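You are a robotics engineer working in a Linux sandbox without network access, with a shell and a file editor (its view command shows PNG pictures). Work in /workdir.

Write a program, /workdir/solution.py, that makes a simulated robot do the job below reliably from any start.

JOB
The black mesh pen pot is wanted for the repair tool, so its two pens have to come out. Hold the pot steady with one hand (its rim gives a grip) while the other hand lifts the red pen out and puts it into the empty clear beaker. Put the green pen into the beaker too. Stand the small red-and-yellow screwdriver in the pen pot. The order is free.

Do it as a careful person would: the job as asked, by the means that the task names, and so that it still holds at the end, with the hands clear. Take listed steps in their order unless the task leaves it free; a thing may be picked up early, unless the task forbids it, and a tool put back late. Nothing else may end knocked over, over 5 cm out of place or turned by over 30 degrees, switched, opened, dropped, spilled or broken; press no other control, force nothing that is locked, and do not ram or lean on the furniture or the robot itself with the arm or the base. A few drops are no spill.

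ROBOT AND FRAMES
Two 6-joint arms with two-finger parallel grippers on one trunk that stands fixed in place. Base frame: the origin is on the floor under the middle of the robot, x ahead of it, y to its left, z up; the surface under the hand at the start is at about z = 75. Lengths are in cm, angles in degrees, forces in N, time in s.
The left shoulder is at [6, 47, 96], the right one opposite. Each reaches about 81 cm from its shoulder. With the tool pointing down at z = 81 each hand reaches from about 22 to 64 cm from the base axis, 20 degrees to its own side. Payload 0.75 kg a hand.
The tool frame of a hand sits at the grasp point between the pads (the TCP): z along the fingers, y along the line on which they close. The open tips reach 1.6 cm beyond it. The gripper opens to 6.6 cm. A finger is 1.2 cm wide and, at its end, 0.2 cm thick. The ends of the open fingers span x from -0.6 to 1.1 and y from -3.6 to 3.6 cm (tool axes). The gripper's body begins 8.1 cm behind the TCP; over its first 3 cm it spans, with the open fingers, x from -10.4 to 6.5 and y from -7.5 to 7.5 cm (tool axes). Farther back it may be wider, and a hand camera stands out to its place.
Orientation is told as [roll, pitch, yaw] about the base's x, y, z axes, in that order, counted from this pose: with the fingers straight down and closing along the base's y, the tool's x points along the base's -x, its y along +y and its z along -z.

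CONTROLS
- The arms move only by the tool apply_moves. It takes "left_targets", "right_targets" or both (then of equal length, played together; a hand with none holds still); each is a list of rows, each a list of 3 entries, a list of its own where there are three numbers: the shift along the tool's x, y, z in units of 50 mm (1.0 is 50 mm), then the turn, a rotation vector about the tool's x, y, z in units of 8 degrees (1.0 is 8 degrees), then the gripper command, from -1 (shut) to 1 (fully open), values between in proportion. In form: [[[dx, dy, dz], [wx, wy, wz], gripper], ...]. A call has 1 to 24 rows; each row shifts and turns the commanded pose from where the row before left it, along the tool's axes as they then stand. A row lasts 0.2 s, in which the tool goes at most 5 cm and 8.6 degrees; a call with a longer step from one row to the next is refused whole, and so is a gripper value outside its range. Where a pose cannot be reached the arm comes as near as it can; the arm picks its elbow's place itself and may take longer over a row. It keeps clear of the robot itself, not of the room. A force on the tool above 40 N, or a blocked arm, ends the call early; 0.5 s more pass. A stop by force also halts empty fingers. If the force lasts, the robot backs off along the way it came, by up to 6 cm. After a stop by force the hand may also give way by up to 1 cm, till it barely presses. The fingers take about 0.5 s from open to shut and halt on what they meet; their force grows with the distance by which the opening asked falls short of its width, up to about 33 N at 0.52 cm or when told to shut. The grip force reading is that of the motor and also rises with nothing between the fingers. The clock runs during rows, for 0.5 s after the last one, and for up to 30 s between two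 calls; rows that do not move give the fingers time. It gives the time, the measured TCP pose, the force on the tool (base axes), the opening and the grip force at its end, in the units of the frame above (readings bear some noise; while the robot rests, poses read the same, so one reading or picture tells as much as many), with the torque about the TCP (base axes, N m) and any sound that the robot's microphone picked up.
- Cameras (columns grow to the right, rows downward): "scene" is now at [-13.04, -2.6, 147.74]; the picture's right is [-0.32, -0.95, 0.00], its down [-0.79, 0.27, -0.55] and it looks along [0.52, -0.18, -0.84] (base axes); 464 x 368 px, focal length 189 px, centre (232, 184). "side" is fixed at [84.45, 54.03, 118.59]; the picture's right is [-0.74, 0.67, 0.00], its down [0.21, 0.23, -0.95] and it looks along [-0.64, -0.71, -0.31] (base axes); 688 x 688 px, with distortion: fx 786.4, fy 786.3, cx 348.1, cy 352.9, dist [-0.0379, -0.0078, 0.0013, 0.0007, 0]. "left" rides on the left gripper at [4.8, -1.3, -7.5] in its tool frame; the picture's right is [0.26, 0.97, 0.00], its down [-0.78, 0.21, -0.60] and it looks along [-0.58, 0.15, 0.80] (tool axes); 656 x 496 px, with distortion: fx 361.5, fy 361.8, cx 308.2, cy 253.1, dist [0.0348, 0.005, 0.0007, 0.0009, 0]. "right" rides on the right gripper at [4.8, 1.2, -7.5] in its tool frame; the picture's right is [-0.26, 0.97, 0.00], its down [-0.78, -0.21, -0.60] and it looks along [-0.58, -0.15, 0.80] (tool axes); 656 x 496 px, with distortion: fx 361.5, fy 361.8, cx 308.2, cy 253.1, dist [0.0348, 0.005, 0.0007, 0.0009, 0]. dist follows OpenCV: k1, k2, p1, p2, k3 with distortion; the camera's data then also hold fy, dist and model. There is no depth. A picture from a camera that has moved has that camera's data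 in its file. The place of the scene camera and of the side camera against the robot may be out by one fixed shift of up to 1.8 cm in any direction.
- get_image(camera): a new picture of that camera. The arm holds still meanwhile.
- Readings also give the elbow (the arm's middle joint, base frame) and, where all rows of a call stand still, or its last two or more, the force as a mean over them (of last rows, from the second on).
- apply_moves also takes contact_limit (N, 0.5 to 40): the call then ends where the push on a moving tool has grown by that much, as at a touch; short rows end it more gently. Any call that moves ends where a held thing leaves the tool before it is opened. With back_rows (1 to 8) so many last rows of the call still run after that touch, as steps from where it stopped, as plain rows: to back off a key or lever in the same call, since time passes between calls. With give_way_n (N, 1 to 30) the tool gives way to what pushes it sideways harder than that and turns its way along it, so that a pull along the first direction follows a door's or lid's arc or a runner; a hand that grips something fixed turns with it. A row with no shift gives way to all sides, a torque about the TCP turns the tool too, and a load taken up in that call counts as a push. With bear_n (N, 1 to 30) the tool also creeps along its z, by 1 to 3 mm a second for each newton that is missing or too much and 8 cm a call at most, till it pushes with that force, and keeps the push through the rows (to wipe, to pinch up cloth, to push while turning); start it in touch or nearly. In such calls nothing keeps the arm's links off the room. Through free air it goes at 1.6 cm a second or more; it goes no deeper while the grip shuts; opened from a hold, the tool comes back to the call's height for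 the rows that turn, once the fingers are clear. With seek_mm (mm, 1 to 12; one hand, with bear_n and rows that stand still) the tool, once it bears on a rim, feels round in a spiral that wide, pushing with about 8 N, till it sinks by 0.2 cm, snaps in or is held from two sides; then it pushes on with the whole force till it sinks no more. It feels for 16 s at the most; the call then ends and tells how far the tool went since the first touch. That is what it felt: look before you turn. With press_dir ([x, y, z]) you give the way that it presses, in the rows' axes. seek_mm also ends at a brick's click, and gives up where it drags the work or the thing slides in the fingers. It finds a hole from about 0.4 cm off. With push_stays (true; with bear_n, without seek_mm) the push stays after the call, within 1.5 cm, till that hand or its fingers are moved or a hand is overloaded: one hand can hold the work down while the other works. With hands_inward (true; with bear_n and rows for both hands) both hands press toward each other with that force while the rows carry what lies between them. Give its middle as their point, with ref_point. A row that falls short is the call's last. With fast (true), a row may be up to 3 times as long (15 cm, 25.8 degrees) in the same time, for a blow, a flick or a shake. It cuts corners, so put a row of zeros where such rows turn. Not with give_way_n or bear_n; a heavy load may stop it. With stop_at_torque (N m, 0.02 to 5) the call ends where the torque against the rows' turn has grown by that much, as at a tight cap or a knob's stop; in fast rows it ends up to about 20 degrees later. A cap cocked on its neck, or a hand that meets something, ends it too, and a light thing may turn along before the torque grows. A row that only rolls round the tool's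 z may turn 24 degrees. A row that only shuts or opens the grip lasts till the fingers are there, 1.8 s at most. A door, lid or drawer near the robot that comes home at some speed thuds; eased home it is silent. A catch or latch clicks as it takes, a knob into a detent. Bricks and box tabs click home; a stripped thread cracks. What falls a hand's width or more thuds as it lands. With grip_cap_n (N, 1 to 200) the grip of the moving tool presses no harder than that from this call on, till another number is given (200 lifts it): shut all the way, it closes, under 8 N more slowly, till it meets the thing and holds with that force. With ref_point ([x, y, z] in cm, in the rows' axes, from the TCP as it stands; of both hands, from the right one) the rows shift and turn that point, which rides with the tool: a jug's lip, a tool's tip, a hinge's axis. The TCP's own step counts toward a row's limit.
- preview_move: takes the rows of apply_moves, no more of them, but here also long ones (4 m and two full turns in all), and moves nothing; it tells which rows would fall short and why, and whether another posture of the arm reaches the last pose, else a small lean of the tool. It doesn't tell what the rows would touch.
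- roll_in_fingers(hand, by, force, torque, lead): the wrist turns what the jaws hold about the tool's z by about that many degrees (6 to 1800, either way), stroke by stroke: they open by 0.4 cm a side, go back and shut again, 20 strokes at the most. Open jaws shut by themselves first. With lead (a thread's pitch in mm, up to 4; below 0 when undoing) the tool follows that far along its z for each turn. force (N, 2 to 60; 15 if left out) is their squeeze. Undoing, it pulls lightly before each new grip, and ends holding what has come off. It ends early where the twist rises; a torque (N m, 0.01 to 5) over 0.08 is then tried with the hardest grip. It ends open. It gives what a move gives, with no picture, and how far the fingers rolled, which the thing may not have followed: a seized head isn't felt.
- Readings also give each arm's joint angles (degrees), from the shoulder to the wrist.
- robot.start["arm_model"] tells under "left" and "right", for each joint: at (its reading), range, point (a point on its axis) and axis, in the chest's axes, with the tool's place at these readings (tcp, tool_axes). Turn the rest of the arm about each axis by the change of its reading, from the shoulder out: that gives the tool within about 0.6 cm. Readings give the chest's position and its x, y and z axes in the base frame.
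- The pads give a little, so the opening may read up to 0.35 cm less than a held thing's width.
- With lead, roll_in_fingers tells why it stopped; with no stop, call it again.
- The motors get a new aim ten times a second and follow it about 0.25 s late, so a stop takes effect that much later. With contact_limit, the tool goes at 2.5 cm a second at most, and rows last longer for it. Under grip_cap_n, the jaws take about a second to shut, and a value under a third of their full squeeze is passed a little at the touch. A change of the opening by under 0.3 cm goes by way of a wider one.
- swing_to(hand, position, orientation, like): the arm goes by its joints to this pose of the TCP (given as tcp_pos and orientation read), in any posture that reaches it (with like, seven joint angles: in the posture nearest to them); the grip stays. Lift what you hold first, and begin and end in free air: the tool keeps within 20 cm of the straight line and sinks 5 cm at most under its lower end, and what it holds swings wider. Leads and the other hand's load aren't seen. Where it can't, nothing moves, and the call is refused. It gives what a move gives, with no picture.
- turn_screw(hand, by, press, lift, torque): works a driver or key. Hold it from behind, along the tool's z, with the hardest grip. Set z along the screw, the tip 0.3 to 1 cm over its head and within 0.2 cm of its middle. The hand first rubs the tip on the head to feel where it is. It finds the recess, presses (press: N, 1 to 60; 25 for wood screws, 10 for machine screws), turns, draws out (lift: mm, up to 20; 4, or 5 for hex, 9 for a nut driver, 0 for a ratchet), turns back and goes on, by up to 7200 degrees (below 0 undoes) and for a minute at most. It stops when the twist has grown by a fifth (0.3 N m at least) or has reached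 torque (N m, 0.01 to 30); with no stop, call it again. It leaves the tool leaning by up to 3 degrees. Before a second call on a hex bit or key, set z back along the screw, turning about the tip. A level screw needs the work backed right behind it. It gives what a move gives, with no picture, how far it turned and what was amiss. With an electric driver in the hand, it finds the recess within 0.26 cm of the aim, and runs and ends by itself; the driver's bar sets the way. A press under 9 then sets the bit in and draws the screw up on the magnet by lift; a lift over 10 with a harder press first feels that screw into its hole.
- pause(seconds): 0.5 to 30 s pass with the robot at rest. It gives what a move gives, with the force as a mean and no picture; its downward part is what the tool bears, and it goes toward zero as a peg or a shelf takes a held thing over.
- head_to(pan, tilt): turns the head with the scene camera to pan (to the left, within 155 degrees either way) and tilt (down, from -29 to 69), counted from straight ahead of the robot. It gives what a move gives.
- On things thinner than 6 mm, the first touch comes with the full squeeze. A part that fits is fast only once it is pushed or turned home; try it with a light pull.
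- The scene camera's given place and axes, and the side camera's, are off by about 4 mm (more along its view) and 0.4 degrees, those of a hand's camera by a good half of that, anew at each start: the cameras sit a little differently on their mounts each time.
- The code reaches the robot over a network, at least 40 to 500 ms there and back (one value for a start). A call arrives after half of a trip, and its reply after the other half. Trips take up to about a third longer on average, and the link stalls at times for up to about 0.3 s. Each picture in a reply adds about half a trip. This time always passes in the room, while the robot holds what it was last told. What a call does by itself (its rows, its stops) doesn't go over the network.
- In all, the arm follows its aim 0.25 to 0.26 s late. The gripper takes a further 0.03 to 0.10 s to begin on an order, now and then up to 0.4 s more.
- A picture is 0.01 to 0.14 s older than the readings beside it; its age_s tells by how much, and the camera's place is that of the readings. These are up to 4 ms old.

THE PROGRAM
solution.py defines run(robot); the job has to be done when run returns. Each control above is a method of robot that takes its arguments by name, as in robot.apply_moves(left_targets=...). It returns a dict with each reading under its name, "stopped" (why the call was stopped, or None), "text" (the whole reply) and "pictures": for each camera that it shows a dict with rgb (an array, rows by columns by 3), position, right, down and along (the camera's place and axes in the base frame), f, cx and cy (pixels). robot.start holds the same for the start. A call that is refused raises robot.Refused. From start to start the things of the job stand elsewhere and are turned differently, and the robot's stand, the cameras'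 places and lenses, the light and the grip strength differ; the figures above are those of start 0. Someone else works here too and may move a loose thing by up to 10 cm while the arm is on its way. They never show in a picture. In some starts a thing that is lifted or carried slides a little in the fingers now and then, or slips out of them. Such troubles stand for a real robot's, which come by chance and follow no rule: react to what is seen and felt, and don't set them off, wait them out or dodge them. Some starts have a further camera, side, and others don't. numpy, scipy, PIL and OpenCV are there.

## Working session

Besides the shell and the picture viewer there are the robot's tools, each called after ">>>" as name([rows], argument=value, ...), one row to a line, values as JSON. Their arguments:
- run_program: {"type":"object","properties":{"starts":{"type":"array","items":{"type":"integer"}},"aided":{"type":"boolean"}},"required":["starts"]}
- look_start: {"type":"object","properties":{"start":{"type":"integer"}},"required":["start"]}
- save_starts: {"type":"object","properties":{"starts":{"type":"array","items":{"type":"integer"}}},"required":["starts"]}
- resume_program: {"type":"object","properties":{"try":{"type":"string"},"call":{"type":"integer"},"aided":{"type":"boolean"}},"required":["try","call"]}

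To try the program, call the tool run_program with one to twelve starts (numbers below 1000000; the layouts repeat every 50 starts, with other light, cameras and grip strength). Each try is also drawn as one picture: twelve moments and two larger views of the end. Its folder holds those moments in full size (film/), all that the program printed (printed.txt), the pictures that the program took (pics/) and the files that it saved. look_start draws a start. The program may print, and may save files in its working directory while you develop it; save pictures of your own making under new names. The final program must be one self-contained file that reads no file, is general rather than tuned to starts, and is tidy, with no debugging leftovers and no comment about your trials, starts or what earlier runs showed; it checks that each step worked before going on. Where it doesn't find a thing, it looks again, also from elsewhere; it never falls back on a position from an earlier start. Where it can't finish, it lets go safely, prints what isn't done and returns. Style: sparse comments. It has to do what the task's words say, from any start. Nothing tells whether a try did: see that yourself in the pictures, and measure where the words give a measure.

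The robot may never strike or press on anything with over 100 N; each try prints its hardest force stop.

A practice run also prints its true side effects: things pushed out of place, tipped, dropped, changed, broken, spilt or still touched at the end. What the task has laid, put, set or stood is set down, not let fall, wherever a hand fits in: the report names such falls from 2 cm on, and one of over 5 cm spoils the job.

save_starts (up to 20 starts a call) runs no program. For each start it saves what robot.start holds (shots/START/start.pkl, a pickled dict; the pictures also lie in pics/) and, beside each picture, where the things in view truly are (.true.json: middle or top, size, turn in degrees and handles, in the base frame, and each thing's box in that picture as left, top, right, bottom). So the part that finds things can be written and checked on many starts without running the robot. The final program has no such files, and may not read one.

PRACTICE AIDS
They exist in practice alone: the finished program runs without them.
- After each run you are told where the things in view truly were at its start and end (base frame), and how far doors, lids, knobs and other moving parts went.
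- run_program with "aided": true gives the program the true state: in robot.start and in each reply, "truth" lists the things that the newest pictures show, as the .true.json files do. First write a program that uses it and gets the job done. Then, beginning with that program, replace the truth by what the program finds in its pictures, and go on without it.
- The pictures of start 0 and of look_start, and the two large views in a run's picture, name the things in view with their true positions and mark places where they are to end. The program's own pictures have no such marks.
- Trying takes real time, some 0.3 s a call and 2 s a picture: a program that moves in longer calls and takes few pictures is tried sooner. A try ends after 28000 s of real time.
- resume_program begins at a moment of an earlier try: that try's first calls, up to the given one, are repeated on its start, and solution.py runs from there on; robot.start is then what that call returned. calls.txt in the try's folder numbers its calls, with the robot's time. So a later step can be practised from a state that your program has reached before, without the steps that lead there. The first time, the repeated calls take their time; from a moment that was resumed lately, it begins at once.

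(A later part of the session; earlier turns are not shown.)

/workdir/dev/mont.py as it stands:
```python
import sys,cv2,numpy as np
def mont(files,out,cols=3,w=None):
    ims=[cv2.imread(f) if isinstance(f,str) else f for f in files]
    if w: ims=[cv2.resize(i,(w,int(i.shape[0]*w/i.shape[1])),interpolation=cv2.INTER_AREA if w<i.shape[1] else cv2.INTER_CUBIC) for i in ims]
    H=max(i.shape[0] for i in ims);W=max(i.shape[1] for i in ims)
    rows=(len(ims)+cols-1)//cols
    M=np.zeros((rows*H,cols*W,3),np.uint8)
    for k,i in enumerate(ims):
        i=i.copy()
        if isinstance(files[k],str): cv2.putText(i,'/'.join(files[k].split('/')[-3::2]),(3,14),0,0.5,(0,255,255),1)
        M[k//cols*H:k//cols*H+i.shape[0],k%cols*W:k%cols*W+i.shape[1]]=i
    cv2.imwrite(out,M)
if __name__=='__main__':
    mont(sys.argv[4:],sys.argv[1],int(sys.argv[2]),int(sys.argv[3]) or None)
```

```bash
cd /workdir; wc -l src/*.py; cat src/i_job.py
```

```text
   98 src/a_base.py
  187 src/b_arm.py
  173 src/d_view.py
   85 src/e_vessel.py
  224 src/f_rod.py
  296 src/g_plan.py
  172 src/h_look.py
  299 src/i_job.py
 1534 total
# ---------------------------------------------------------------- the job

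EMPTY_GAP = 0.13
PATIENCE = 10


class Job(Lookout):
    def __init__(self, robot):
        super().__init__(robot)
        self.arms = [self.left, self.right]
        self.goals = dict(zip(self.rods, (self.beaker, self.beaker, self.pot)))
        self.setbacks = dict.fromkeys(self.rods, 0)
        self.taken = self.held_at = self.doubted = None
        self.hold_is_new = False

    def line_up(self, arm, plan, standoff, look):
        """Stand off from a plan's pose, which follows the shift that look(view) finds."""
        total = np.zeros(3)
        for _ in range(4):
            shift = look(self.snap(arm))
            plan.p, total = plan.p + shift, total + shift
            if norm(total) > 2.5:
                raise Trouble("the target has moved")
            steady = norm(shift) < 0.3 and norm(plan.p + standoff - arm.p) < 0.6
            arm.glide(plan.p + standoff, rotation(-arm.tilt) @ plan.R)
            arm.way_out = plan.p + plan.entry
            if steady:
                break

    def close_in(self, arm, plan, look, last_look=None):
        self.line_up(arm, plan, plan.entry, look)
        R = rotation(-arm.tilt) @ plan.R
        if arm.opening == LOOK_GAP:
            arm.grip(PEN_GAP)
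        arm.settle(plan.p + 3 * unit(plan.entry), R)
        if last_look:
            plan.p = plan.p + last_look(self.snap(arm))
            arm.settle(plan.p + 3 * unit(plan.entry), R)
        arm.creep(plan.p, R)
        if norm(plan.p - arm.p) > (1.6 if arm.load else 0.6):
            raise Trouble(f"something is in the way of the {arm.name} hand")

    def sink_onto(self, arm, plan, look):
        """Bring the fingertips down to the table without pressing on what covers it."""
        arm.tilt = np.zeros(3)
        above = arm.forward(arm.raised(plan.q[1], 1.4))[0] - plan.p
        self.line_up(arm, plan, plan.entry, look)
        arm.opening = TABLE_GAP
        self.line_up(arm, plan, above, look)
        arm.settle(plan.p + above, plan.R)
        lag = 0
        while (height := arm.p[2] - plan.p[2]) > 0.08:
            before, step = arm.p[2], max(height - 0.6, min(0.7 * height, 0.2), 0.1)
            arm.heave(-step)
            stuck = before - arm.p[2] < 0.04
            lag = max(lag + step - before + arm.p[2], 0)
            if lag > 0.6 or stuck and (lag > 0.3 or height < 0.25):
                break
        if arm.p[2] - plan.p[2] > 0.75:
            raise Trouble(f"something is under the {arm.name} hand")

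    @staticmethod
    def back_out(arm):
        way, arm.way_out = arm.way_out, None
        if way is not None:
            arm.glide(way, arm.R)

    def hold_pot(self):
        for arm in self.arms:
            self.rest(arm)
        plans, arm = min(((self.holds(arm), arm) for arm in self.arms),
                         key=lambda option: option[0].least())
        plan, planned = plans.first("to hold the pot"), self.pot.foot
        self.inspect(arm, self.pot, near=plan.q[0])
        if norm(self.pot.foot - planned) > 2.5:
            self.look_into(arm, self.pot, self.contents(self.pot))
            raise Trouble("the pot has moved")
        plan.p = plan.p + self.pot.foot - planned

        def look(view):
            before = self.pot.foot
            if not self.spot_vessel(view, arm, self.pot):
                raise Trouble("the pot's rim is not in sight")
            return self.pot.foot - before

        self.go(arm, plan.q[0], RIM_GAP)
        self.close_in(arm, plan, look)
        self.holder, self.hold_is_new = arm, True
        self.held_at = arm.p, arm.R
        arm.grip(0, force=12)
        if not EMPTY_GAP < arm.gap < 1.2:
            self.release_pot()
            raise Trouble("the fingers missed the pot's rim")

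    def release_pot(self):
        if self.holder:
            arm = self.holder
            if self.room(arm, arm.solve(arm.way_out, arm.R), RIM_GAP, close=True) < 0.5:
                self.attempt(self.rest, arm.other)
            if arm.p[2] > self.held_at[0][2] + 0.6:
                self.attempt(arm.creep, *self.held_at)
            self.holder = None
            arm.grip(RIM_GAP)
            self.back_out(arm)

    @staticmethod
    def check_load(arm, view):
        """Make sure that the rod is still held, and see how it sits in the fingers."""
        rod = arm.load
        if arm.gap < EMPTY_GAP:
            rod.foot, rod.place, arm.load = arm.p + arm.R @ rod.at(6), None, None
            raise Trouble(f"the {rod.name} is not in the fingers")
        x, cover = rod.fit_held(view, rod)
        if cover > 15:
            rod.put(x, arm)

    def pick(self, arm, rod, plan):
        place = rod.place
        neighbours = [other for other in self.rods if other.place is place and other is not rod]

        def look(view):
            point, axis = rod.at(plan.s), rod.axis
            if not self.follow_rod(view, arm, rod):
                raise Trouble(f"the {rod.name} is not where it was")
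            if angle_between(rod.axis, axis) > 12 * DEG:
                raise Trouble(f"the {rod.name} has turned")
            turn = rotation(np.cross(axis, rod.axis) * (place is ON_TABLE))
            plan.R = turn @ plan.R
            return rod.at(plan.s) + turn @ (plan.p - point) - plan.p

        self.go(arm, plan.q[0], LOOK_GAP if place is ON_TABLE or plan.pivot < 0 else PEN_GAP)
        if place is ON_TABLE:
            self.sink_onto(arm, plan, look)
        else:
            self.close_in(arm, plan, look, look if plan.pivot > 0 else None)
        gap, p, R = arm.opening, arm.p, arm.R
        arm.grip(0)
        if not EMPTY_GAP < arm.gap < 2 * rod.girth + 0.1:
            arm.grip(max(gap, arm.gap + 0.9))
            raise Trouble(f"the fingers missed the {rod.name}")
        self.taken, self.hold_is_new = (p, R, plan.exit), False
        rod.foot, rod.axis = plan.R.T @ (rod.foot - p), plan.R.T @ rod.axis
        rod.foot[1] -= rod.at(plan.s)[1]
        rod.place, arm.load, arm.way_out = arm, rod, p + plan.exit
        if place is ON_TABLE:
            return arm.heave(2.2)
        arm.glide(p + 0.3 * plan.exit, R, step=0.5)
        self.back_out(arm)
        for other in neighbours:
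            self.tell_apart(arm, arm.load, other)

    def tell_apart(self, arm, rod, other):
        """See whether the fingers have lifted the rod, its neighbour or both."""
        view = self.snap(arm)
        own, foreign = (which.fit_held(view, rod)[1] for which in (rod, other))
        if min(own, foreign) > 25 and max(self.setbacks.values()) < PATIENCE / 2:
            self.put_back(arm)
            raise Trouble(f"the {other.name} came along with the {rod.name}")
        if foreign > 2 * max(own, 10):
            held, left = rod.at([0, 1]).ravel(), other.at([0, 1]).ravel()
            rod.put(left, other.place)
            other.put(held, arm)
            arm.load = other

    def put_back(self, arm):
        """Return the held rod to where it was taken from."""
        if arm.load:
            p, R, lift = self.taken
            self.go(arm, arm.solve(p + lift, R))
            arm.creep(p + 0.4 * UP, R)
            if norm(p - arm.p) < 5:
                self.let_go(arm, R, None, 5 * unit(lift))

    @staticmethod
    def let_go(arm, R, place, way_out):
        rod = arm.load
        arm.grip(rod.free_gap)
        rod.foot, rod.axis = arm.p + R @ rod.foot, R @ rod.axis
        rod.place, arm.load, arm.way_out = place, None, arm.p + way_out

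    def stand(self, arm):
        rod, vessel = arm.load, self.goals[arm.load]
        if not self.holder:
            self.rest(arm.other)
        self.check_load(arm, self.snap(arm))
        plans, purpose = self.placings(arm, rod, vessel), f"over the {vessel.name}"
        if self.holder and rod is not self.red:
            worth = 4 if self.contents(self.pot) else 1
            if plans.least() > self.placings(arm, rod, vessel, alone=True).least() + worth:
                return self.release_pot()
        self.check_load(arm, self.inspect(arm, vessel, near=plans.first(purpose).q[0]))
        plan, axis = self.placings(arm, rod, vessel).first(purpose), rod.axis

        def sight_vessel(view, least_shown=20):
            before = vessel.foot
            seen = self.spot_vessel(view, arm, vessel)
            if not seen and vessel.missing(view, arm.tilt, least_shown):
                self.doubted = rod
                raise Trouble(f"the {vessel.name} is not under the hand")
            return vessel.foot - before

        def look(view):
            before = rod.foot
            self.check_load(arm, view)
            if angle_between(rod.axis, axis) > 8 * DEG:
                raise Trouble(f"the {rod.name} has turned in the fingers")
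            # Little of the vessel shows from here, so a second doubt is left to the closer look.
            shift = sight_vessel(view, 45 if self.doubted is rod else 20)
            return shift - plan.R @ (rod.foot - before)

        self.go(arm, plan.q[0])
        self.close_in(arm, plan, look, sight_vessel)
        self.let_go(arm, plan.R, vessel, plan.exit)
        self.unconfirmed.add(rod)

    def confirm(self, arms, rod):
        self.look_into(self.nearest(arms, rod.foot), rod.place, [rod], least=0.3)
        self.unconfirmed.discard(rod)

    def take(self, arms, rods):
        place = rods[0].place
        if place is not ON_TABLE:
            lost = [rod for rod in self.pens if rod.place is None]
            self.look_into(arms[0], place, self.contents(place) + lost)
        options = [(self.transfers(arm, rod, self.goals[rod], not self.holder), arm, rod)
                   for arm in arms for rod in rods if rod.place is place]
        if not options:
            raise Trouble(f"the {rods[0].name} is not where it was")
        plans, arm, rod = min(options, key=lambda one: one[0].least() + 2 * rods.index(one[2]))
        if not self.holder:
            self.rest(arm.other)
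        elif plans.least() > 10 and not self.hold_is_new:
            if min(self.holds(holder).least() for holder in self.arms) < plans.least() + 3:
                return self.release_pot()
        return self.pick(arm, rod, plans.first(f"to take the {rod.name}"))

    def step(self, todo):
        """Do the next thing that the state of the bench calls for."""
        free = [arm for arm in self.arms if arm is not self.holder]
        for arm in free:
            self.back_out(arm)
        for vessel in self.vessels:
            if vessel.foot is None:
                return self.find_vessel(free, vessel)
        for arm in free:
            if arm.load:
                return self.stand(arm)
        in_pot = [rod for rod in todo if rod in self.pens and rod.place is self.pot]
        if self.holder and not in_pot:
            return self.release_pot()
        for rod in todo:
            if rod.place is self.goals[rod]:
                return self.confirm(free, rod)
        rods = in_pot or todo[:1]
        if rods[0].place is None:
            return self.find_rod(free, rods[0])
        if in_pot and not self.holder and (self.red in in_pot or self.setbacks[in_pot[0]] < 4):
            return self.hold_pot()
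        return self.take(free, rods)

    def undone(self):
        return [rod for rod in self.rods
                if rod.place is not self.goals[rod] or rod in self.unconfirmed]

    def attempt(self, action, *args):
        """Run an action; returns what went wrong, if anything."""
        try:
            action(*args)
        except (Trouble, self.robot.Refused) as trouble:
            print(f"Setback: {trouble}.")
            return trouble
        return None

    def make_room(self):
        if self.holder:
            return self.release_pot()
        for arm in self.arms:
            self.put_back(arm)

    def run(self):
        for arm in self.arms:
            self.attempt(self.tune, arm)
        while todo := [rod for rod in self.undone() if self.setbacks[rod] < PATIENCE]:
            trouble = self.attempt(self.step, todo)
            self.setbacks[todo[0]] += 1 if trouble else 0.1
            if isinstance(trouble, NoRoom):
                self.attempt(self.make_room)
        self.attempt(self.release_pot)
        for action in (self.put_back, self.back_out, self.rest):
            for arm in self.arms:
                self.attempt(action, arm)
        for rod in self.undone():
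            print(f"Not done: the {rod.name} is not in the {self.goals[rod].name}.")
        if not self.undone():
            print("Done: both pens are in the beaker and the screwdriver stands in the pen pot.")


def run(robot):
    Job(robot).run()
```

```bash
cd /workdir; cat src/a_base.py src/b_arm.py
```

```text
"""Move two pens from the mesh pot to the beaker, then stand the screwdriver in the pot.

Lengths are in cm and angles in radians. The arms' readings are only roughly true, so every
grasp and every placing is aimed by fitting a model of the thing to the hand camera's picture.
"""
from copy import copy

import cv2
import numpy as np
from numpy.linalg import norm
from scipy.linalg import block_diag
from scipy.spatial.transform import Rotation

DEG = np.pi / 180
UP = np.array([0.0, 0.0, 1.0])
TABLE = 75.0
STAND_FRONT, STAND_TOP = 17.0, 83.5
CLUTTER_FRONT, CLUTTER_TOP = 38.0, 78.7
# Tall things stand along the back of the bench and in its far left corner.
BACK, CORNER_X, CORNER_Y = 76.0, 60.0, 25.0
FULL_GAP = 6.6
RNG = np.random.default_rng(0)


class Trouble(Exception):
    """A step did not work out."""


class NoRoom(Trouble):
    """No free pose, way or view was found."""


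def unit(v):
    v = np.asarray(v, float)
    return v / np.maximum(norm(v, axis=-1, keepdims=True), 1e-9)


def dot(a, b):
    return np.sum(a * b, axis=-1)


def turned(R, v):
    return np.einsum("...ij,...j->...i", R, v)


def inverse(R):
    return np.swapaxes(R, -1, -2)


def rotation(vector):
    vector = np.asarray(vector, float)
    return Rotation.from_rotvec(vector.reshape(-1, 3)).as_matrix().reshape(vector.shape + (3,))


def rotvec(R):
    return Rotation.from_matrix(R).as_rotvec()


def about(axis, angle):
    return rotation(np.multiply.outer(angle, np.eye(3)[axis]))


def frame(z, x):
    z = unit(z)
    y = unit(np.cross(z, x))
    return np.stack(np.broadcast_arrays(np.cross(y, z), y, z), -1)


def heading(azimuth, lean=np.pi / 2):
    """The unit vector that leans from the vertical toward an azimuth."""
    parts = np.cos(azimuth) * np.sin(lean), np.sin(azimuth) * np.sin(lean), np.cos(lean)
    return np.stack(np.broadcast_arrays(*parts), -1)


def angle_between(a, b):
    return np.arccos(np.clip(dot(unit(a), unit(b)), -1, 1))


def outside(a, b):
    """Signed distance from the corner region a < 0, b < 0."""
    return np.hypot(np.maximum(a, 0), np.maximum(b, 0)) + np.minimum(np.maximum(a, b), 0)


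def shortfall(value, wanted):
    return np.maximum(wanted - value, 0)


def distances(a, b):
    square = dot(a, a)[..., :, None] + dot(b, b)[..., None, :] - 2 * a @ inverse(b)
    return np.sqrt(np.maximum(square, 0))


def azimuths(n):
    return RNG.uniform(0, 2 * np.pi, n)


def disc(n, radius):
    return heading(azimuths(n)) * radius * np.sqrt(RNG.uniform(size=(n, 1)))
# ---------------------------------------------------------------- arms

# Spheres (x, y, z, radius) in the tool frame: camera housing, hand camera, wrist and rail.
HAND_BODY = np.array(
    [[x, y, z, 1.9] for x, z in ((-9.2, -11.2), (-7.2, -12.2)) for y in (-1, 1)]
    + [[-4.7, 0, -12.8, 1.7], [5.3, -1.3, -8.1, 1.1], [5.3, 1.3, -8.1, 1.1]]
    + [[-0.4, 0, -12, 3.2], [0, 0, -16, 3.2], [0, 0, -20, 3.6]]
    + [[0, y, -9.2, 2.0] for y in np.linspace(-6.1, 6.1, 6)]
    + [[x, y, -10.2, 1.3] for x in (-2, 2) for y in (-3, 3)])
FINGER = np.array([
    [0.3, 0.2, 1.1, 0.65], [0.2, 0.4, 0.1, 0.85], [0.1, 0.8, -1.2, 1.15], [-0.9, 1.3, -2.8, 1.1],
    [0.8, 1.3, -2.8, 1.1], [-1.4, 1.7, -4.8, 1.5], [1.4, 1.7, -4.8, 1.5], [0, 1.7, -6.8, 2.1]])
FOREARM, HOUSING, FINGERS_AND_LOAD = slice(0, 7), slice(11, 15), slice(11 + len(HAND_BODY), None)
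TIP, PINCH = np.array([0.3, 0.0, 1.67]), np.array([0.3, 0.0, 1.22])
# How far friction lets each joint trail its command, and what each cm of outreach adds.
PLAY = np.array([0.03, 0.3, 0.3, 0.2, 0.2, 0.1]) * DEG
PLAY_PER_CM = np.array([0, 0.016, 0, 0, 0, 0]) * DEG
EFFORT = np.array([1, 1, 1, 0.6, 0.5, 0.35])


def finger_frame(p, R, gap, points):
    """How far points lie beyond the fingers' edges, their pads and their tips."""
    x, y, z = np.moveaxis((points - p[..., None, :]) @ R - TIP, -1, 0)
    return 0.96 * np.maximum(x - 0.5 + 0.21 * z, -x - 0.5 + 0.35 * z), abs(y) - gap / 2, z


def finger_room(p, R, gap, spheres):
    """Clearance between the two wedge-shaped fingers and some spheres."""
    x, y, z = finger_frame(p, R, gap, spheres[:, :3])
    through = np.maximum(-0.097 * z - y, 0.93 * (y - 0.27 + 0.4 * z))
    return (outside(outside(x, through), z) - spheres[:, 3]).min(-1)


def bite(p, R, gap, points):
    """How deep the best placed of some points lies in the space that the fingers close on."""
    x, y, z = finger_frame(p, R, gap, points)
    return -outside(outside(x, y - 0.13), z).min(-1)


class Arm:
    """Kinematics, shape and motion of one arm."""

    def __init__(self, robot, name):
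        self.robot, self.name = robot, name
        model = robot.start["arm_model"][name]
        points = np.array(model["point"])
        self.shoulder = points[1] + robot.start["chest position"]
        self.limits = np.delete(model["range"], 2, 0) * DEG
        self.limits[4, 0] = 10 * DEG
        self.upper, self.fore = norm(points[3] - points[1]), norm(points[5] - points[3])
        self.length = norm(model["tcp"] - points[5])
        waist = np.sign(model["axis"][0][2]) * model["at"][0] * DEG
        out, _, up = about(2, -waist) @ (points[3] - points[1])
        self.crook = np.arctan2(out, up) - model["at"][1] * DEG
        self.read(robot.start)
        self.command = self.p, self.R
        self.slack = np.zeros(6)
        self.tilt = np.zeros(3)
        self.opening = FULL_GAP
        self.other = self.load = self.way_out = None
        self.lens = self.eye = self.sight = None

    def read(self, reply):
        self.p = np.array(reply[self.name + "_tcp_pos"], float)
        self.R = Rotation.from_euler(
            "xyz", reply[self.name + "_orientation"], degrees=True).as_matrix() * [-1, 1, -1]
        self.gap = reply[self.name + "_finger_gap"]
        self.q = self.solve(self.p, self.R)

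    def forward(self, q):
        """TCP, tool axes, elbow and wrist at joint angles q."""
        q = np.moveaxis(q, -1, 0)
        elbow = self.shoulder + self.upper * heading(q[0], q[1] + self.crook)
        wrist = elbow + self.fore * heading(q[0], q[1] + q[2])
        R = about(2, q[0]) @ about(1, q[1] + q[2]) @ about(2, q[3])
        R = R @ about(1, q[4]) @ about(2, q[5])
        return wrist + self.length * R[..., 2], R, elbow, wrist

    def solve(self, p, R):
        w = p - self.length * R[..., 2] - self.shoulder
        cosine = (dot(w, w) - self.upper ** 2 - self.fore ** 2) / (2 * self.upper * self.fore)
        bend = np.arccos(np.clip(cosine, -1, 1))
        waist = np.arctan2(w[..., 1], w[..., 0])
        lift = np.arctan2(norm(w[..., :2], axis=-1), w[..., 2]) - np.arctan2(
            self.fore * np.sin(bend), self.upper + self.fore * np.cos(bend))
        M = inverse(about(2, waist) @ about(1, lift + bend)) @ R
        return np.stack([waist, lift - self.crook, bend + self.crook,
                         np.arctan2(M[..., 1, 2], M[..., 0, 2]),
                         np.arccos(np.clip(M[..., 2, 2], -1, 1)),
                         np.arctan2(M[..., 2, 1], -M[..., 2, 0])], -1)

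    def leeway(self, q):
        """How far the posture is from a joint's end, a straight wrist or full stretch."""
        ends = np.minimum(q - self.limits[:, 0], self.limits[:, 1] - q).min(-1) - 6 * DEG
        return np.minimum(ends, (q[..., 2] - self.crook - 18 * DEG) / 2)

    def spheres(self, q, gap=None):
        """Centres and radii: links, body of the hand, fingers, load."""
        p, R, elbow, wrist = self.forward(q)
        finger = FINGER + [0, (self.gap if gap is None else gap) / 2, 0, 0]
        load = [self.load.spheres()] if self.load else []
        local = np.vstack([HAND_BODY, finger, finger * [1, -1, 1, 1]] + load)
        hand = p[..., None, :] + local[:, :3] @ inverse(R)
        t = np.linspace(0.15, 1, 7)[:, None]
        fore = wrist[..., None, :] * (1 - t) + elbow[..., None, :] * t
        upper = elbow[..., None, :] * (1 - t[::2]) + self.shoulder * t[::2]
        return np.concatenate([fore, upper, hand], -2), np.r_[[3.8] * 7, [5] * 4, local[:, 3]]

    def send(self, poses, opening=None, rest=2, **options):
        """Lead the commanded pose through the poses."""
        self.opening = self.opening if opening is None else opening
        grip = float(np.clip(2 * self.opening / FULL_GAP - 1, -1, 1))
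        rows, (p0, R0) = [], self.command
        for p, R in poses + [poses[-1] if poses else self.command] * rest:
            shift, turn = (p - p0) / 5, rotvec(R0.T @ R) / (8 * DEG)
            count = int(max(norm(shift), norm(turn)) / 0.95) + 1
            for axes in R0 @ rotation(np.outer(np.arange(count) / count, turn * 8 * DEG)):
                rows.append([(shift @ axes / count).tolist(), (turn / count).tolist(), grip])
            p0, R0 = p, R
        for first in range(0, len(rows), 24):
            targets = {self.name + "_targets": rows[first:first + 24]}
            reply = self.robot.apply_moves(**targets, **options)
            self.read(reply)
            if reply["stopped"] or "out of reach" in reply["text"]:
                for arm in (self, self.other):
                    arm.read(reply)
                    arm.command, arm.slack = (arm.p, arm.R), np.zeros(6)
                raise Trouble(f"the {self.name} arm stopped: {reply['stopped'] or 'out of reach'}")
        self.command = p0, R0

    def lead(self, postures, opening=None):
        """Go through postures, aiming past each by the joints' play."""
        bias = self.solve(*self.command) - self.q - self.slack
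        aims, last = [], self.q
        for q in postures:
            moving = abs(q - last) > np.where((q - last) * self.slack > 0, 1e-6, 0.08 * DEG)
            play = PLAY + PLAY_PER_CM * norm((self.forward(q)[3] - self.shoulder)[:2])
            self.slack = np.where(moving, np.sign(q - last) * play, self.slack)
            last = np.where(moving, q, last)
            aims.append(last + bias + self.slack)
        self.send(list(zip(*self.forward(np.array(aims))[:2])), opening)

    def follow(self, corners, opening=None):
        """Go straight in joint space from one posture to the next."""
        postures, q = [], self.q
        for goal in corners:
            p, R = self.forward(np.linspace(q, goal, 21))[:2]
            shift = norm(np.diff(p, axis=0), axis=1).max() / (2.0 if self.load else 3.0)
            turn = max(norm(rotvec(inverse(R[:-1]) @ R[1:]), axis=1).max(), max(abs(goal - q)) / 20)
            # Near full stretch, the joints' friction reads as a large force.
            stretched = min(q[2], goal[2]) - self.crook < 32 * DEG
            count = int(20 * max(shift, turn / (5.5 * DEG)) * (1 + stretched)) + 1
            postures += list(np.linspace(q, goal, count + 1)[1:])
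            q = goal
        self.lead(postures, opening)

    def glide(self, p, R, step=1.0, opening=None):
        """Go along a straight line."""
        turn = rotvec(R @ self.R.T)
        count = int(max(norm(p - self.p) / step, norm(turn) / (4 * DEG))) + 1
        t = np.arange(1, count + 1)[:, None] / count
        self.lead(self.solve(self.p + t * (p - self.p), rotation(t * turn) @ self.R), opening)

    def settle(self, p, R):
        for _ in range(3):
            if norm(p - self.p) > 0.19:
                self.glide(p, R)

    def creep(self, p, R):
        """Go on in short stages, and no farther than one in which the hand is held up."""
        way = p - self.p
        for point in np.linspace(self.p, p, int(norm(way) / 0.85) + 2)[1:]:
            self.glide(point, R, step=0.35)
            if (point - self.p) @ unit(way) > (0.65 if self.load else 0.45):
                break

    def raised(self, q, height):
        """The posture in which the shoulder alone has raised the hand."""
        return q - np.eye(6)[1] * height / norm((self.forward(q)[0] - self.shoulder)[:2])

    def heave(self, height, step=0.15):
        """Raise or lower the hand slowly by one joint, so that no other's play comes in."""
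        count = int(abs(height) / step) + 1
        self.lead(np.linspace(self.q, self.raised(self.q, height), count + 1)[1:])

    def grip(self, opening, force=200):
        self.send([], opening, rest=6, grip_cap_n=force)
```

```bash
cd /workdir; cat src/g_plan.py
```

```text
# ---------------------------------------------------------------- planning

RIM_GAP, PEN_GAP, TABLE_GAP, LOOK_GAP = 2.6, 1.6, 2.2, 4.6
# The fingertips meet the table when they seem this far above a lying rod's underside.
TOUCH = 0.27
# By the pivot in degrees: a cost for how badly the hand's camera sees a held rod and its goal.
BLINDNESS = (-50, -22, 0, 8, 25, 55), (2.8, 4.5, 0.7, 0, 0, 1)


class Plans:
    """Candidate poses, as arrays with one entry for each; indexing selects among them."""

    def __init__(self, **fields):
        vars(self).update(fields)

    def __getitem__(self, index):
        return Plans(**{name: values[index] for name, values in vars(self).items()})

    def best(self, count):
        """Cheap but varied ones: each is marked down for the cheaper ones that are turned alike."""
        plans = self[np.isfinite(self.cost)]
        cells = np.round(2.5 * plans.R[..., ::2]).reshape(-1, 6) @ 7 ** np.arange(6)
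        order = np.lexsort((plans.cost, cells))
        rank = np.arange(len(order)) - np.searchsorted(cells[order], cells[order])
        return plans[order[np.argsort(plans.cost[order] + 200 / count * rank)[:count]]]

    def least(self):
        return self.cost.min(initial=np.inf)

    def first(self, purpose):
        if self.least() == np.inf:
            raise NoRoom(f"no free pose {purpose}")
        return self[np.argmin(self.cost)]


def penalty(value, poor, wanted):
    """A cost that rises from 0 at the wanted value through 1 at the poor one."""
    return (shortfall(value, wanted) / (wanted - poor)) ** 2


def barrier(value, least, wanted):
    return np.where(value > least, penalty(value, least, wanted), np.inf)


class Bench:
    """What is known of the things and the arms, and the poses that it leaves free."""

    def __init__(self, robot):
        self.robot = robot
        self.left, self.right = Arm(robot, "left"), Arm(robot, "right")
        self.left.other, self.right.other = self.right, self.left
        self.vessels = self.pot, self.beaker = pen_pot(), beaker()
        self.pens, self.driver = [pen("red pen", RED), pen("green pen", GREEN)], screwdriver()
        self.red, self.rods = self.pens[0], self.pens + [self.driver]
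        self.unconfirmed = set()
        self.holder = None

    def contents(self, vessel):
        return [rod for rod in self.rods if rod.place is vessel]

    @staticmethod
    def padded(arm, q, gap=None):
        """The arm's spheres, grown by what its unknown tilt may add."""
        centres, radii = arm.spheres(q, gap)
        lever = norm(centres - arm.forward(q)[0][..., None, :], axis=-1)
        return centres, radii + np.minimum(0.06 * lever, 1)

    def room(self, arm, q, gap=None, close=False, alone=False):
        """Clearance at postures; with `close` the fingers and load may come near the work."""
        centres, radii = self.padded(arm, q, gap)
        x, y, z = np.moveaxis(centres, -1, 0)
        free = np.minimum(z - TABLE, outside(CLUTTER_FRONT - x, z - CLUTTER_TOP))
        for vessel in self.vessels:
            if vessel.foot is None:
                free = np.minimum(free, outside(STAND_FRONT - x, z - TABLE - 14))
                continue
            aside = norm(centres[..., :2] - vessel.foot[:2], axis=-1) - vessel.radius
            above = z - vessel.foot[2] - vessel.height
            berth = 0 if close else 1
            free = np.minimum(free, outside(aside - berth, above - 2 * berth))
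            for top in (rod.spheres()[-4:] for rod in self.contents(vessel)):
                free = np.minimum(free, (distances(centres, top[:, :3]) - top[:, 3]).min(-1))
        if close:
            free[..., FINGERS_AND_LOAD] = np.inf
        free = np.minimum.reduce([free, outside(x - STAND_FRONT, z - STAND_TOP),
                                  outside(CORNER_X - x, CORNER_Y - y), BACK - x])
        if not alone:
            others, sizes = self.padded(arm.other, arm.other.q)
            free = np.minimum(free, (distances(centres, others) - sizes).min(-1))
        own = distances(centres[..., HOUSING, :], centres[..., FOREARM, :]).min((-1, -2)) - 5
        return np.minimum((free - radii).min(-1), own)

    def route(self, arm, goal, gap):
        """Corners of a free way in joint space to a posture."""
        t = np.linspace(0, 1, 17)[1:, None]
        ends = np.array([arm.q, goal])
        given = self.room(arm, ends, gap)
        for count, scatter in ((1, 0), (50, 0.15), (120, 0.3), (200, 0.5)):
            share = RNG.uniform(0.15, 0.85, (count, 1))
            detour = scatter * RNG.normal(size=(count, 6)) / EFFORT ** 0.5
            via = arm.q + share * (goal - arm.q) + detour
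            paths = np.concatenate([arm.q + t * (via[:, None] - arm.q),
                                    via[:, None] + t * (goal - via[:, None])], 1)
            away = distances(arm.forward(paths)[0], arm.forward(ends)[0])
            wanted = np.minimum((given - 0.3 + 0.2 * away).min(-1), 2.0)
            fine = (self.room(arm, paths, gap) > wanted).all(1) & (arm.leeway(via) > -3 * DEG)
            if fine.any():
                length = norm((via[:, None] - ends) * EFFORT, axis=-1).sum(1)
                return [via[np.argmin(np.where(fine, length, np.inf))], goal]
        raise NoRoom(f"no free way for the {arm.name} arm")

    def rate(self, arm, plans, gap, alone=False):
        """Add the arm's share to the costs: at the entry, the pose itself and along the exit."""
        stations = [plans.entry] + [share * plans.exit for share in np.linspace(0, 1, 5)]
        plans.q = arm.solve(plans.p[:, None] + np.stack(stations, 1), plans.R[:, None])
        plans.cost = (plans.cost + 2 * barrier(arm.leeway(plans.q).min(1), 0, 15 * DEG)
                      + 4 * penalty(plans.q[:, :2, 2].min(1) - arm.crook, 22 * DEG, 36 * DEG)
                      + barrier(-np.ptp(plans.q, axis=1).max(1), -70 * DEG, -30 * DEG)
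                      + 0.3 * norm((plans.q[:, 0] - arm.q) * EFFORT, axis=1))
        plans = plans.best(1500)
        plans.cost += 4 * barrier(self.room(arm, plans.q, gap, True, alone).min(1), 0, 2.2)
        return plans

    @staticmethod
    def eye_cost(arm, p, R, point):
        """A cost for the other arm's standing between a hand's camera and a point."""
        eye = (p + R @ arm.eye)[:, None]
        line = point + np.linspace(0.2, 0.9, 8)[:, None] * (eye - point)
        centres, radii = arm.other.spheres(arm.other.q)
        return 0.5 * shortfall((distances(line, centres) - radii).min((1, 2)), 2.5)

    def view_pose(self, arm, point, distance, leans, near=None, shunned=()):
        """A posture from which the point shows above the fingers, off the shunned directions."""
        n = 3000
        back = heading(azimuths(n), RNG.uniform(*leans, n) * DEG)
        row = -0.48 if arm.load else -0.3
        sight = np.c_[RNG.uniform(-0.1, 0.1, n), np.full(n, row), np.ones(n)] @ arm.sight
        R = frame(-back, RNG.normal(size=(n, 3))) @ inverse(frame(sight, [1, 0, 0]))
        extra = RNG.exponential(0.2, n)
        p = point + back * distance * (1 + extra[:, None]) - R @ arm.eye
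        q = arm.solve(p, R)
        cost = (2 * extra + barrier(arm.leeway(q), 0, 10 * DEG) + self.eye_cost(arm, p, R, point)
                + norm((q - (arm.q if near is None else near)) * EFFORT, axis=1))
        for direction in shunned:
            cost += 3 * shortfall(angle_between(back, direction), 38 * DEG)
        plans = Plans(q=q, R=R, cost=cost).best(500)
        plans.cost += barrier(self.room(arm, plans.q, None if arm.load else FULL_GAP), 0.5, 3)
        return plans.first("to look from").q

    def rim_grasps(self, arm):
        n, pot = 700, self.pot
        radial = heading(azimuths(n))
        along = np.cross(UP, radial) * RNG.choice([-1, 1], (n, 1))
        slant = RNG.uniform(38, 60, (n, 1)) * DEG
        z = np.sin(slant) * along - np.cos(slant) * UP
        R = frame(z, np.cross(radial, z) * RNG.choice([-1, 1], (n, 1)))
        depth = 0.45 + 0.9 * np.cos(slant)
        ahead = depth * np.tan(slant) + 0.2 * (R[:, 2, :1] > 0)
        p = pot.foot + 3.62 * radial + (pot.height - depth) * UP + ahead * along - R @ TIP
        entry = 4.5 * unit(UP - z)
        cost = (2 * shortfall(-slant[:, 0], -45 * DEG)
                + 2 * barrier(finger_room(p, R, RIM_GAP, pot.spheres()), -0.3, 0.15))
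        for rod in self.contents(pot):
            clear = finger_room(p + np.array([0, 0.5, 1])[:, None, None] * entry, R, RIM_GAP,
                                rod.spheres(24)[12:]).min(0)
            cost += 2 * barrier(clear, 0.3, 1.5)
        return self.rate(arm, Plans(p=p, R=R, entry=entry, exit=entry, cost=cost), RIM_GAP, True)

    @staticmethod
    def pinches(arm, rod, z):
        """Pinches across a rod; `pivot` is the angle from the tool's z to the rod's foot."""
        closing = np.cross(z, rod.axis) * RNG.choice([-1, 1], (len(z), 1))
        R, s = frame(z, np.cross(closing, z)), RNG.uniform(*rod.grips, len(z))
        p = rod.at(s) - R @ PINCH
        pivot = np.arctan2(-R[..., 0] @ rod.axis, -z @ rod.axis)
        cost = (barrier(-angle_between(z, -UP), -72 * DEG, -30 * DEG)
                + 3 * barrier(-abs(pivot), -105 * DEG, -45 * DEG)
                + np.interp(pivot / DEG, *BLINDNESS)
                + barrier(arm.leeway(arm.solve(p, R)), 0, DEG))
        return Plans(p=p, R=R, s=s, pivot=pivot, cost=cost + 0.5 * shortfall(-s, -10.5))

    def table_grasps(self, arm, rod, alone):
        n, across = 1000, unit(np.cross(UP, rod.axis))
        z = -UP @ rotation(RNG.uniform(-50, 50, (n, 1)) * DEG * across)
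        plans = self.pinches(arm, rod, z)
        lowest = (plans.p + plans.R @ TIP)[:, 2] - 0.5 * abs(plans.R[:, 2, 0])
        under = rod.at(plans.s)[:, 2] - rod.radius(plans.s) + TOUCH
        plans.p += z * ((under - lowest) / z[:, 2])[:, None]
        plans.entry, plans.exit = 5 * unit(UP - z), np.tile(7 * UP, (n, 1))
        walls = np.vstack([vessel.spheres() - [0, 0, depth, 0]
                           for vessel in self.vessels for depth in (3, 5, 7, 9)])
        plans.cost += 6 * barrier(finger_room(plans.p, plans.R, TABLE_GAP, walls), -0.4, 1.2)
        return self.rate(arm, plans, TABLE_GAP, alone)

    def rod_grasps(self, arm, rod, alone=False):
        n, vessel = 40000, rod.place
        if vessel not in self.vessels:
            return self.table_grasps(arm, rod, alone)
        z = -heading(azimuths(n), np.arccos(RNG.uniform(0.33, 1, n)))
        plans = self.pinches(arm, rod, z)
        aside = RNG.uniform(-1, 1, (n, 3)) * [0.3, 0.6, 0] * RNG.choice([0, 1, 1], (n, 1))
        y, steep = plans.R[..., 1], RNG.choice([0, 0.4, 1, 3], (n, 1))
        plans.p += turned(plans.R, aside)
        plans.entry = 5 * unit(rod.axis + steep * (UP - y * y[:, 2:]))
        plans.exit = np.tile(vessel.foot + (vessel.height + 2.5) * UP - rod.foot, (n, 1))
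        plans.cost += norm(aside, axis=1) / 2
        sight = turned(inverse(plans.R), vessel.foot + 2 * UP - plans.p - plans.entry) - arm.eye
        _, down, along = arm.sight @ sight.T
        plans.cost += np.minimum(penalty(np.arctan2(down, along), -34 * DEG, -26 * DEG), 4)
        body = rod.at(np.linspace(*rod.grips, 12) + 0.25)
        plans.cost += 4 * barrier(bite(plans.p, plans.R, PEN_GAP, body), 0.1, 0.65)
        rim = vessel.spheres()
        rim = rim[norm(rim[:, :3] - rod.at(11), axis=1) < 4]
        plans = plans[finger_room(plans.p, plans.R, PEN_GAP, rim) > 0].best(n)
        way = plans.p + np.array([0, 0.12, 0.25, 0.45])[:, None, None] * plans.entry
        swept = -bite(way, plans.R, PEN_GAP, rim[:, :3]) - rim[0, 3]
        clear = np.minimum(finger_room(way, plans.R, PEN_GAP, rim), swept)
        plans.cost += 2 * barrier(clear.min(0), -0.05, 0.4)
        ends = TIP + [[x, y * (PEN_GAP / 2 + 0.12), 0] for x in (-0.4, 0, 0.4) for y in (-1, 1)]
        ends = plans.p[:, None] + ends @ inverse(plans.R)
        for other in self.contents(vessel):
            top = other.spheres(36)[20:]
            over = finger_room(plans.p + plans.entry, plans.R, PEN_GAP, top)
            past = np.cross(other.at(other.length) - ends, unit(plans.entry)[:, None])
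            plans.cost += barrier(over, 0.3, 1.5) + 8 * penalty(norm(past, axis=2).min(1), 0, 0.8)
            if other is not rod:
                # A finger that comes down along a neighbour just wedges it aside.
                weight = 0.7 + 8 * angle_between(plans.entry, other.axis)
                beside = finger_room(way, plans.R, PEN_GAP, top).min(0)
                plans.cost += weight * penalty(beside, -1, 0.2)
                plans.cost += 4 * penalty(-bite(way, plans.R, PEN_GAP, top[:, :3]).max(0), 0, 0.65)
        plans = plans.best(1500)
        plans.cost += self.eye_cost(arm, plans.p + plans.entry, plans.R, rod.at(8)) * (not alone)
        plans = self.rate(arm, plans, PEN_GAP, alone)
        # At these pivots the rod shows only between the fingers, which have to open for a look.
        opened = self.room(arm, plans.q[:, 0], LOOK_GAP, True, alone)
        plans.cost += (plans.pivot < 0) * penalty(opened, 0, 1)
        return plans

    def placings(self, arm, rod, vessel, alone=False):
        """Poses that stand the held rod on the vessel's floor, leaning toward the rim."""
        n = 10000
        foot = disc(n, vessel.bore - rod.radius(0) - 0.4)
        head = disc(n, vessel.bore - rod.girth - 0.4)
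        axis = unit(head + vessel.height * UP - foot)
        R = frame(axis, RNG.normal(size=(n, 3))) @ frame(rod.axis, [0, 1, 0]).T
        margin = vessel.bore - np.maximum(norm(foot, axis=1) + rod.radius(0),
                                          norm(head, axis=1) + rod.girth)
        gate = head * RNG.uniform(size=(n, 1))
        entry = (gate + vessel.height * UP - foot) * (1 + 2 / vessel.height)
        cost = (2 * barrier(margin, 0.3, 1.3) + 0.25 * (vessel.bore - dot(head, unit(head - foot)))
                + 1.5 * penalty(vessel.bore - norm(gate, axis=1), 1, 2.8))
        foot += vessel.foot + (FLOOR + 0.5) * UP
        plans = Plans(p=foot - R @ rod.foot, R=R, entry=entry,
                      exit=5 * unit(0.6 * UP - R[..., 2]), cost=cost)
        plans.cost += (barrier(-angle_between(R[..., 2], -UP), -80 * DEG, -35 * DEG)
                       + barrier(arm.leeway(arm.solve(plans.p, R)), 0, DEG))
        for neighbour in self.contents(vessel):
            lines = foot + np.linspace(0, 14, 20)[:, None, None, None] * [axis, unit(entry)]
            spheres = neighbour.spheres(20)
            clear = (distances(lines, spheres[:, :3]) - spheres[:, 3]).min((0, 1, 3)) - rod.girth
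            plans.cost += 5 * barrier(clear, -0.2, 1.2)
            plans.cost += 2 * barrier(finger_room(plans.p, R, rod.free_gap, spheres[12:]), 0, 1)
        plans = plans.best(2500)
        over_rim = finger_room(plans.p, plans.R, rod.free_gap, vessel.spheres())
        plans.cost += 2 * barrier(over_rim, 0, 1)
        return self.rate(arm, plans, rod.free_gap, alone)

    def transfers(self, arm, rod, vessel, alone):
        """Grasps of a rod, rated also by how well it can then be stood in the vessel."""
        plans = self.rod_grasps(arm, rod, alone)
        pivots = np.array([-90, -68, -45, -15, 5, 20, 40, 68, 90]) * DEG
        alone = alone or self.red.place is not self.pot
        costs = [self.placings(arm, rod.carried(pivot), vessel, alone).least() for pivot in pivots]
        plans.cost += 0.7 * np.interp(plans.pivot, pivots, np.minimum(costs, 30))
        return plans

    def holds(self, holder):
        """Grasps of the pot's rim, rated also by the room that they leave the other hand."""
        worker, plans = holder.other, self.rim_grasps(holder).best(150)
        centres, radii = self.padded(holder, plans.q[:, 1], 0.5)

        def beside(options):
            options = options.best(160)
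            others, sizes = self.padded(worker, options.q[:, 1:], PEN_GAP)
            clear = np.reshape([((distances(others, c) - r).min(-1) - sizes).min((1, 2))
                                for c, r in zip(centres, radii)], (len(radii), len(sizes)))
            return (options.cost + 4 * barrier(clear, 0.7, 2.7)).min(1, initial=np.inf)

        placings = self.placings(worker, self.red.carried(25 * DEG), self.beaker, alone=True)
        unheld = placings.least() + 10 * (self.red.place is self.pot)
        plans.cost += 1.3 * np.minimum(beside(placings), unheld)
        takes = np.array([beside(self.rod_grasps(worker, rod, alone=True))
                          for rod in self.pens if rod.place is self.pot])
        plans.cost += takes.min(0) + 0.5 * np.minimum(takes.max(0), 10)
        return plans
```

```bash
cd /workdir; ls runs/031_start104/pics | grep png | tail -22 | tr '\n' ' '; ls runs/031_start104/film; cat dev/wrap.py
```

```text
127_right.png 129_right.png 132_right.png 134_right.png 138_right.png 147_right.png 149_right.png 152_right.png 156_right.png 172_left.png 176_right.png 178_right.png 182_right.png 184_right.png 186_right.png 188_right.png 199_right.png 201_right.png 203_right.png 206_right.png 209_right.png 219_right.png 00_0s.png
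01_19s.png
02_62s.png
03_80s.png
04_117s.png
05_145s.png
06_163s.png
07_206s.png
08_251s.png
09_296s.png
10_353s.png
11_407s.png
import pickle,glob,traceback,time,os
import numpy as np
class Rec:
    def __init__(s,robot):
        s._r=robot; s.start=robot.start; s.Refused=robot.Refused; s.log=[]; s.last=robot.start; s.n=0; s.views=[]
    def note(s,**k): s.log.append(('note',k,None))
    def __getattr__(s,n):
        def f(**k):
            o=getattr(s._r,n)(**k); s.log.append((n,k,o)); s.n+=1
            if n!='get_image': s.last=o
            ex=[l for l in o['text'].split('\n') if any(w in l for w in('reach','sound','heard','slip','left the'))]
            if o['stopped'] or ex: s.say('  [call',s.n,n,o['stopped'],ex,']')
            return o
        return f
    def say(s,*a): print(s.n,*a,file=open('trace.txt','a'))
def load(files):
    g={}
    src='\n\n'.join(open(f).read() for f in files)
    open('/tmp/built.py','w').write(src)
    exec(compile(src,'/tmp/built.py','exec'),g); return g
def spy(g,r):
    import cv2
    np.set_printoptions(precision=2,suppress=True,linewidth=200); os.makedirs('ovl',exist_ok=True)
    def pr(*a): r.say('PRINT',*a); print(r.n,' '.join(map(str,a))[:110])
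    g['print']=pr; g['say']=r.say
    def draw(view,uv,col,txt):
        if not hasattr(view,'im'): view.im=(255*(view.picture['rgb'][...,::-1]/255.)**.65).astype(np.uint8).copy(); view.k=0; view.n=r.n
        for u in uv: cv2.circle(view.im,np.round(np.clip(u,-999,999)*16).astype(int).tolist(),12,col,-1,cv2.LINE_AA,4)
        cv2.putText(view.im,f'{view.n} {txt}',(4,488-20*view.k),0,.55,col,1); view.k+=1; cv2.imwrite(f'ovl/{view.n:03d}.jpg',view.im)
    sn=g['Job'].snap
    def snap(s,arm):
        v=sn(s,arm); r.views.append(dict(n=r.n,arm=arm.name,arms={a.name:dict(p=a.p,R=a.R,q=a.q,gap=a.gap,eye=a.eye,lens=a.lens,sight=a.sight,tilt=a.tilt,load=a.load and (a.load.name,a.load.foot,a.load.axis)) for a in s.arms},fits=[])); v.rec=r.views[-1]; draw(v,[],(255,255,255),arm.name); return v
    g['Job'].snap=snap
    V,R=g['Vessel'],g['Rod']; vf,rf=V.fit,R.fit
    def vfit(s,view,prior,cov,guesses=None):
        o=vf(s,view,prior,cov,guesses)+(s.quality,); x=o[0]; r.say('   ',s.name,'wide' if guesses is not None else '','q',np.round(o[2:],2),'of %d'%(s.foot is not None and s.shown(view,x[3:])),x[:3],'d',x[:3]-prior[:3],'tilt',np.degrees(x[3:]).round(1))
        view.rec['fits'].append((s.name,)+tuple(o)); u,_,c=s.outline(view,x); draw(view,u[c>=0],(0,255,0) if o[2]>.5 else (0,0,255),f'{s.name} {o[2]:.2f}'); return o[:2]
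    def rfit(s,view,guesses,spread,tilt,*a):
        x,q=rf(s,view,guesses,spread,tilt,*a); r.say('   ',s.name,'q',round(q,2),x[:3],g['unit'](x[3:]-x[:3]))
        view.rec['fits'].append((s.name,x,tilt,q)); draw(view,s.outline(view,x,tilt)[0],(255,255,0) if q>.45 else (255,0,255),f'{s.name} {q:.2f}'); return x,q
    V.fit,R.fit=vfit,rfit
    fh=R.fit_held
    def hfit(s,view,like):
        x,q=fh(s,view,like); a=g['unit'](x[3:]-x[:3]); r.say('    held',s.name,'cover %.0f s %.1f pv %.0f'%(q,(g['PINCH']-x[:3])@a,np.degrees(np.arctan2(-a[0],-a[2]))))
        if q>10: draw(view,s.outline(view,(view.p+x.reshape(2,3)@view.R.T).ravel(),np.zeros(3))[0],(255,255,0),f'held {s.name} {q:.0f}')
        return x,q
    R.fit_held=hfit
    tk=g['track']
    def track(view,rods,tilt,spread):
        a=rods[0].at(11.5); q=tk(view,rods,tilt,spread); r.say('    track',len(rods),rods[0].name,'q',round(q,2),'tool shift',(rods[0].at(11.5)-a)@view.R)
        if spread<.2: x=rods[0].at([0,11]).ravel(); view.rec['fits'].append((rods[0].name,x,tilt,q)); draw(view,rods[0].outline(view,x,tilt)[0],(255,255,0),f'track {q:.2f}')
        return q
    g['track']=track
    def wrapm(C,n,after=None):
        f=getattr(C,n)
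        def w(s,*a,**k):
            if not after: r.say(n,*[getattr(x,'name',None) or (hasattr(x,'cost') and 'cost %.1f'%x.cost+(' s %.1f pivot %.0f'%(x.s,np.degrees(x.pivot)) if hasattr(x,'pivot') else '')) or '' for x in a])
            o=f(s,*a,**k)
            if after: after(s,*a,**k)
            return o
        setattr(C,n,w)
    for n in 'find_vessel find_rod look_into hold_pot release_pot pick stand close_in sink_onto put_back sort_out'.split():
        if hasattr(g['Job'],n): wrapm(g['Job'],n)
    wrapm(g['Arm'],'glide',lambda s,p,R,*a,**k:r.say('      glide',s.name,p,'err',s.p-p,'F',r.last[s.name+'_ft_force'],'gap',s.gap))
    wrapm(g['Arm'],'heave',lambda s,h,*a,**k:r.say('      heave',s.name,round(h,2),s.p,'gap',s.gap))
    wrapm(g['Arm'],'grip',lambda s,o,*a,**k:r.say('      grip',s.name,o,'gap',s.gap,r.last[s.name+'_grasp_force']))
def disturb(g,r):
    J=g['Job']; done=set(); rng=np.random.default_rng(int(1e4*abs(r.start['left_tcp_pos'][2]+r.start['right_tcp_pos'][0])))
    def shift(s,th):
        for _ in range(99):
            d=g['heading'](rng.uniform(0,6.3))*rng.uniform(3,9.5)
            if th is s.driver or (22<th.foot[0]+d[0]<38 and all(np.linalg.norm(th.foot+d-v.foot)>10 for v in s.vessels if v is not th)): break
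        for x in [th]+s.contents(th): x.foot=x.foot+d
        g['print']('SHIFT',th.name,d[:2].round(1))
    ins=J.inspect
    def inspect(s,arm,*a,**k):
        if getattr(s,'fake',0): s.fake=0; return s.snap(arm)
        return ins(s,arm,*a,**k)
    J.inspect=inspect
    def hook(n,which):
        f=getattr(J,n)
        def w(s,*a):
            th=which(s,*a)
            if th and (n,th.name) not in done: done.add((n,th.name)); shift(s,th); s.fake=th is not s.driver
            try: return f(s,*a)
            finally: s.fake=0
        setattr(J,n,w)
    hook('hold_pot',lambda s:s.pot); hook('stand',lambda s,a:s.goals[a.load]); hook('take',lambda s,a,rods:rods[0] is s.driver and s.driver)
def go(robot,files,shaken=False):
    g=load(files); r=Rec(robot); spy(g,r)
    if shaken: disturb(g,r)
    try: g['run'](r)
    except Exception as e: r.say(traceback.format_exc()); print('CRASH',repr(e))
    finally:
        for n,k,o in r.log:
            if o and n=='get_image':
                o.pop('text',None)
                for p in o['pictures'].values(): p.pop('rgb')
        pickle.dump(r.views,open('views.pkl','wb')); pickle.dump((robot.start,r.log),open('log.pkl','wb'))
```

```bash
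cd /workdir; d=runs/031_start104/pics; python dev/mont.py /tmp/m.png 3 560 $d/178_right.png $d/182_right.png $d/184_right.png $d/186_right.png $d/188_right.png $d/199_right.png
```

```text
(no output)
```

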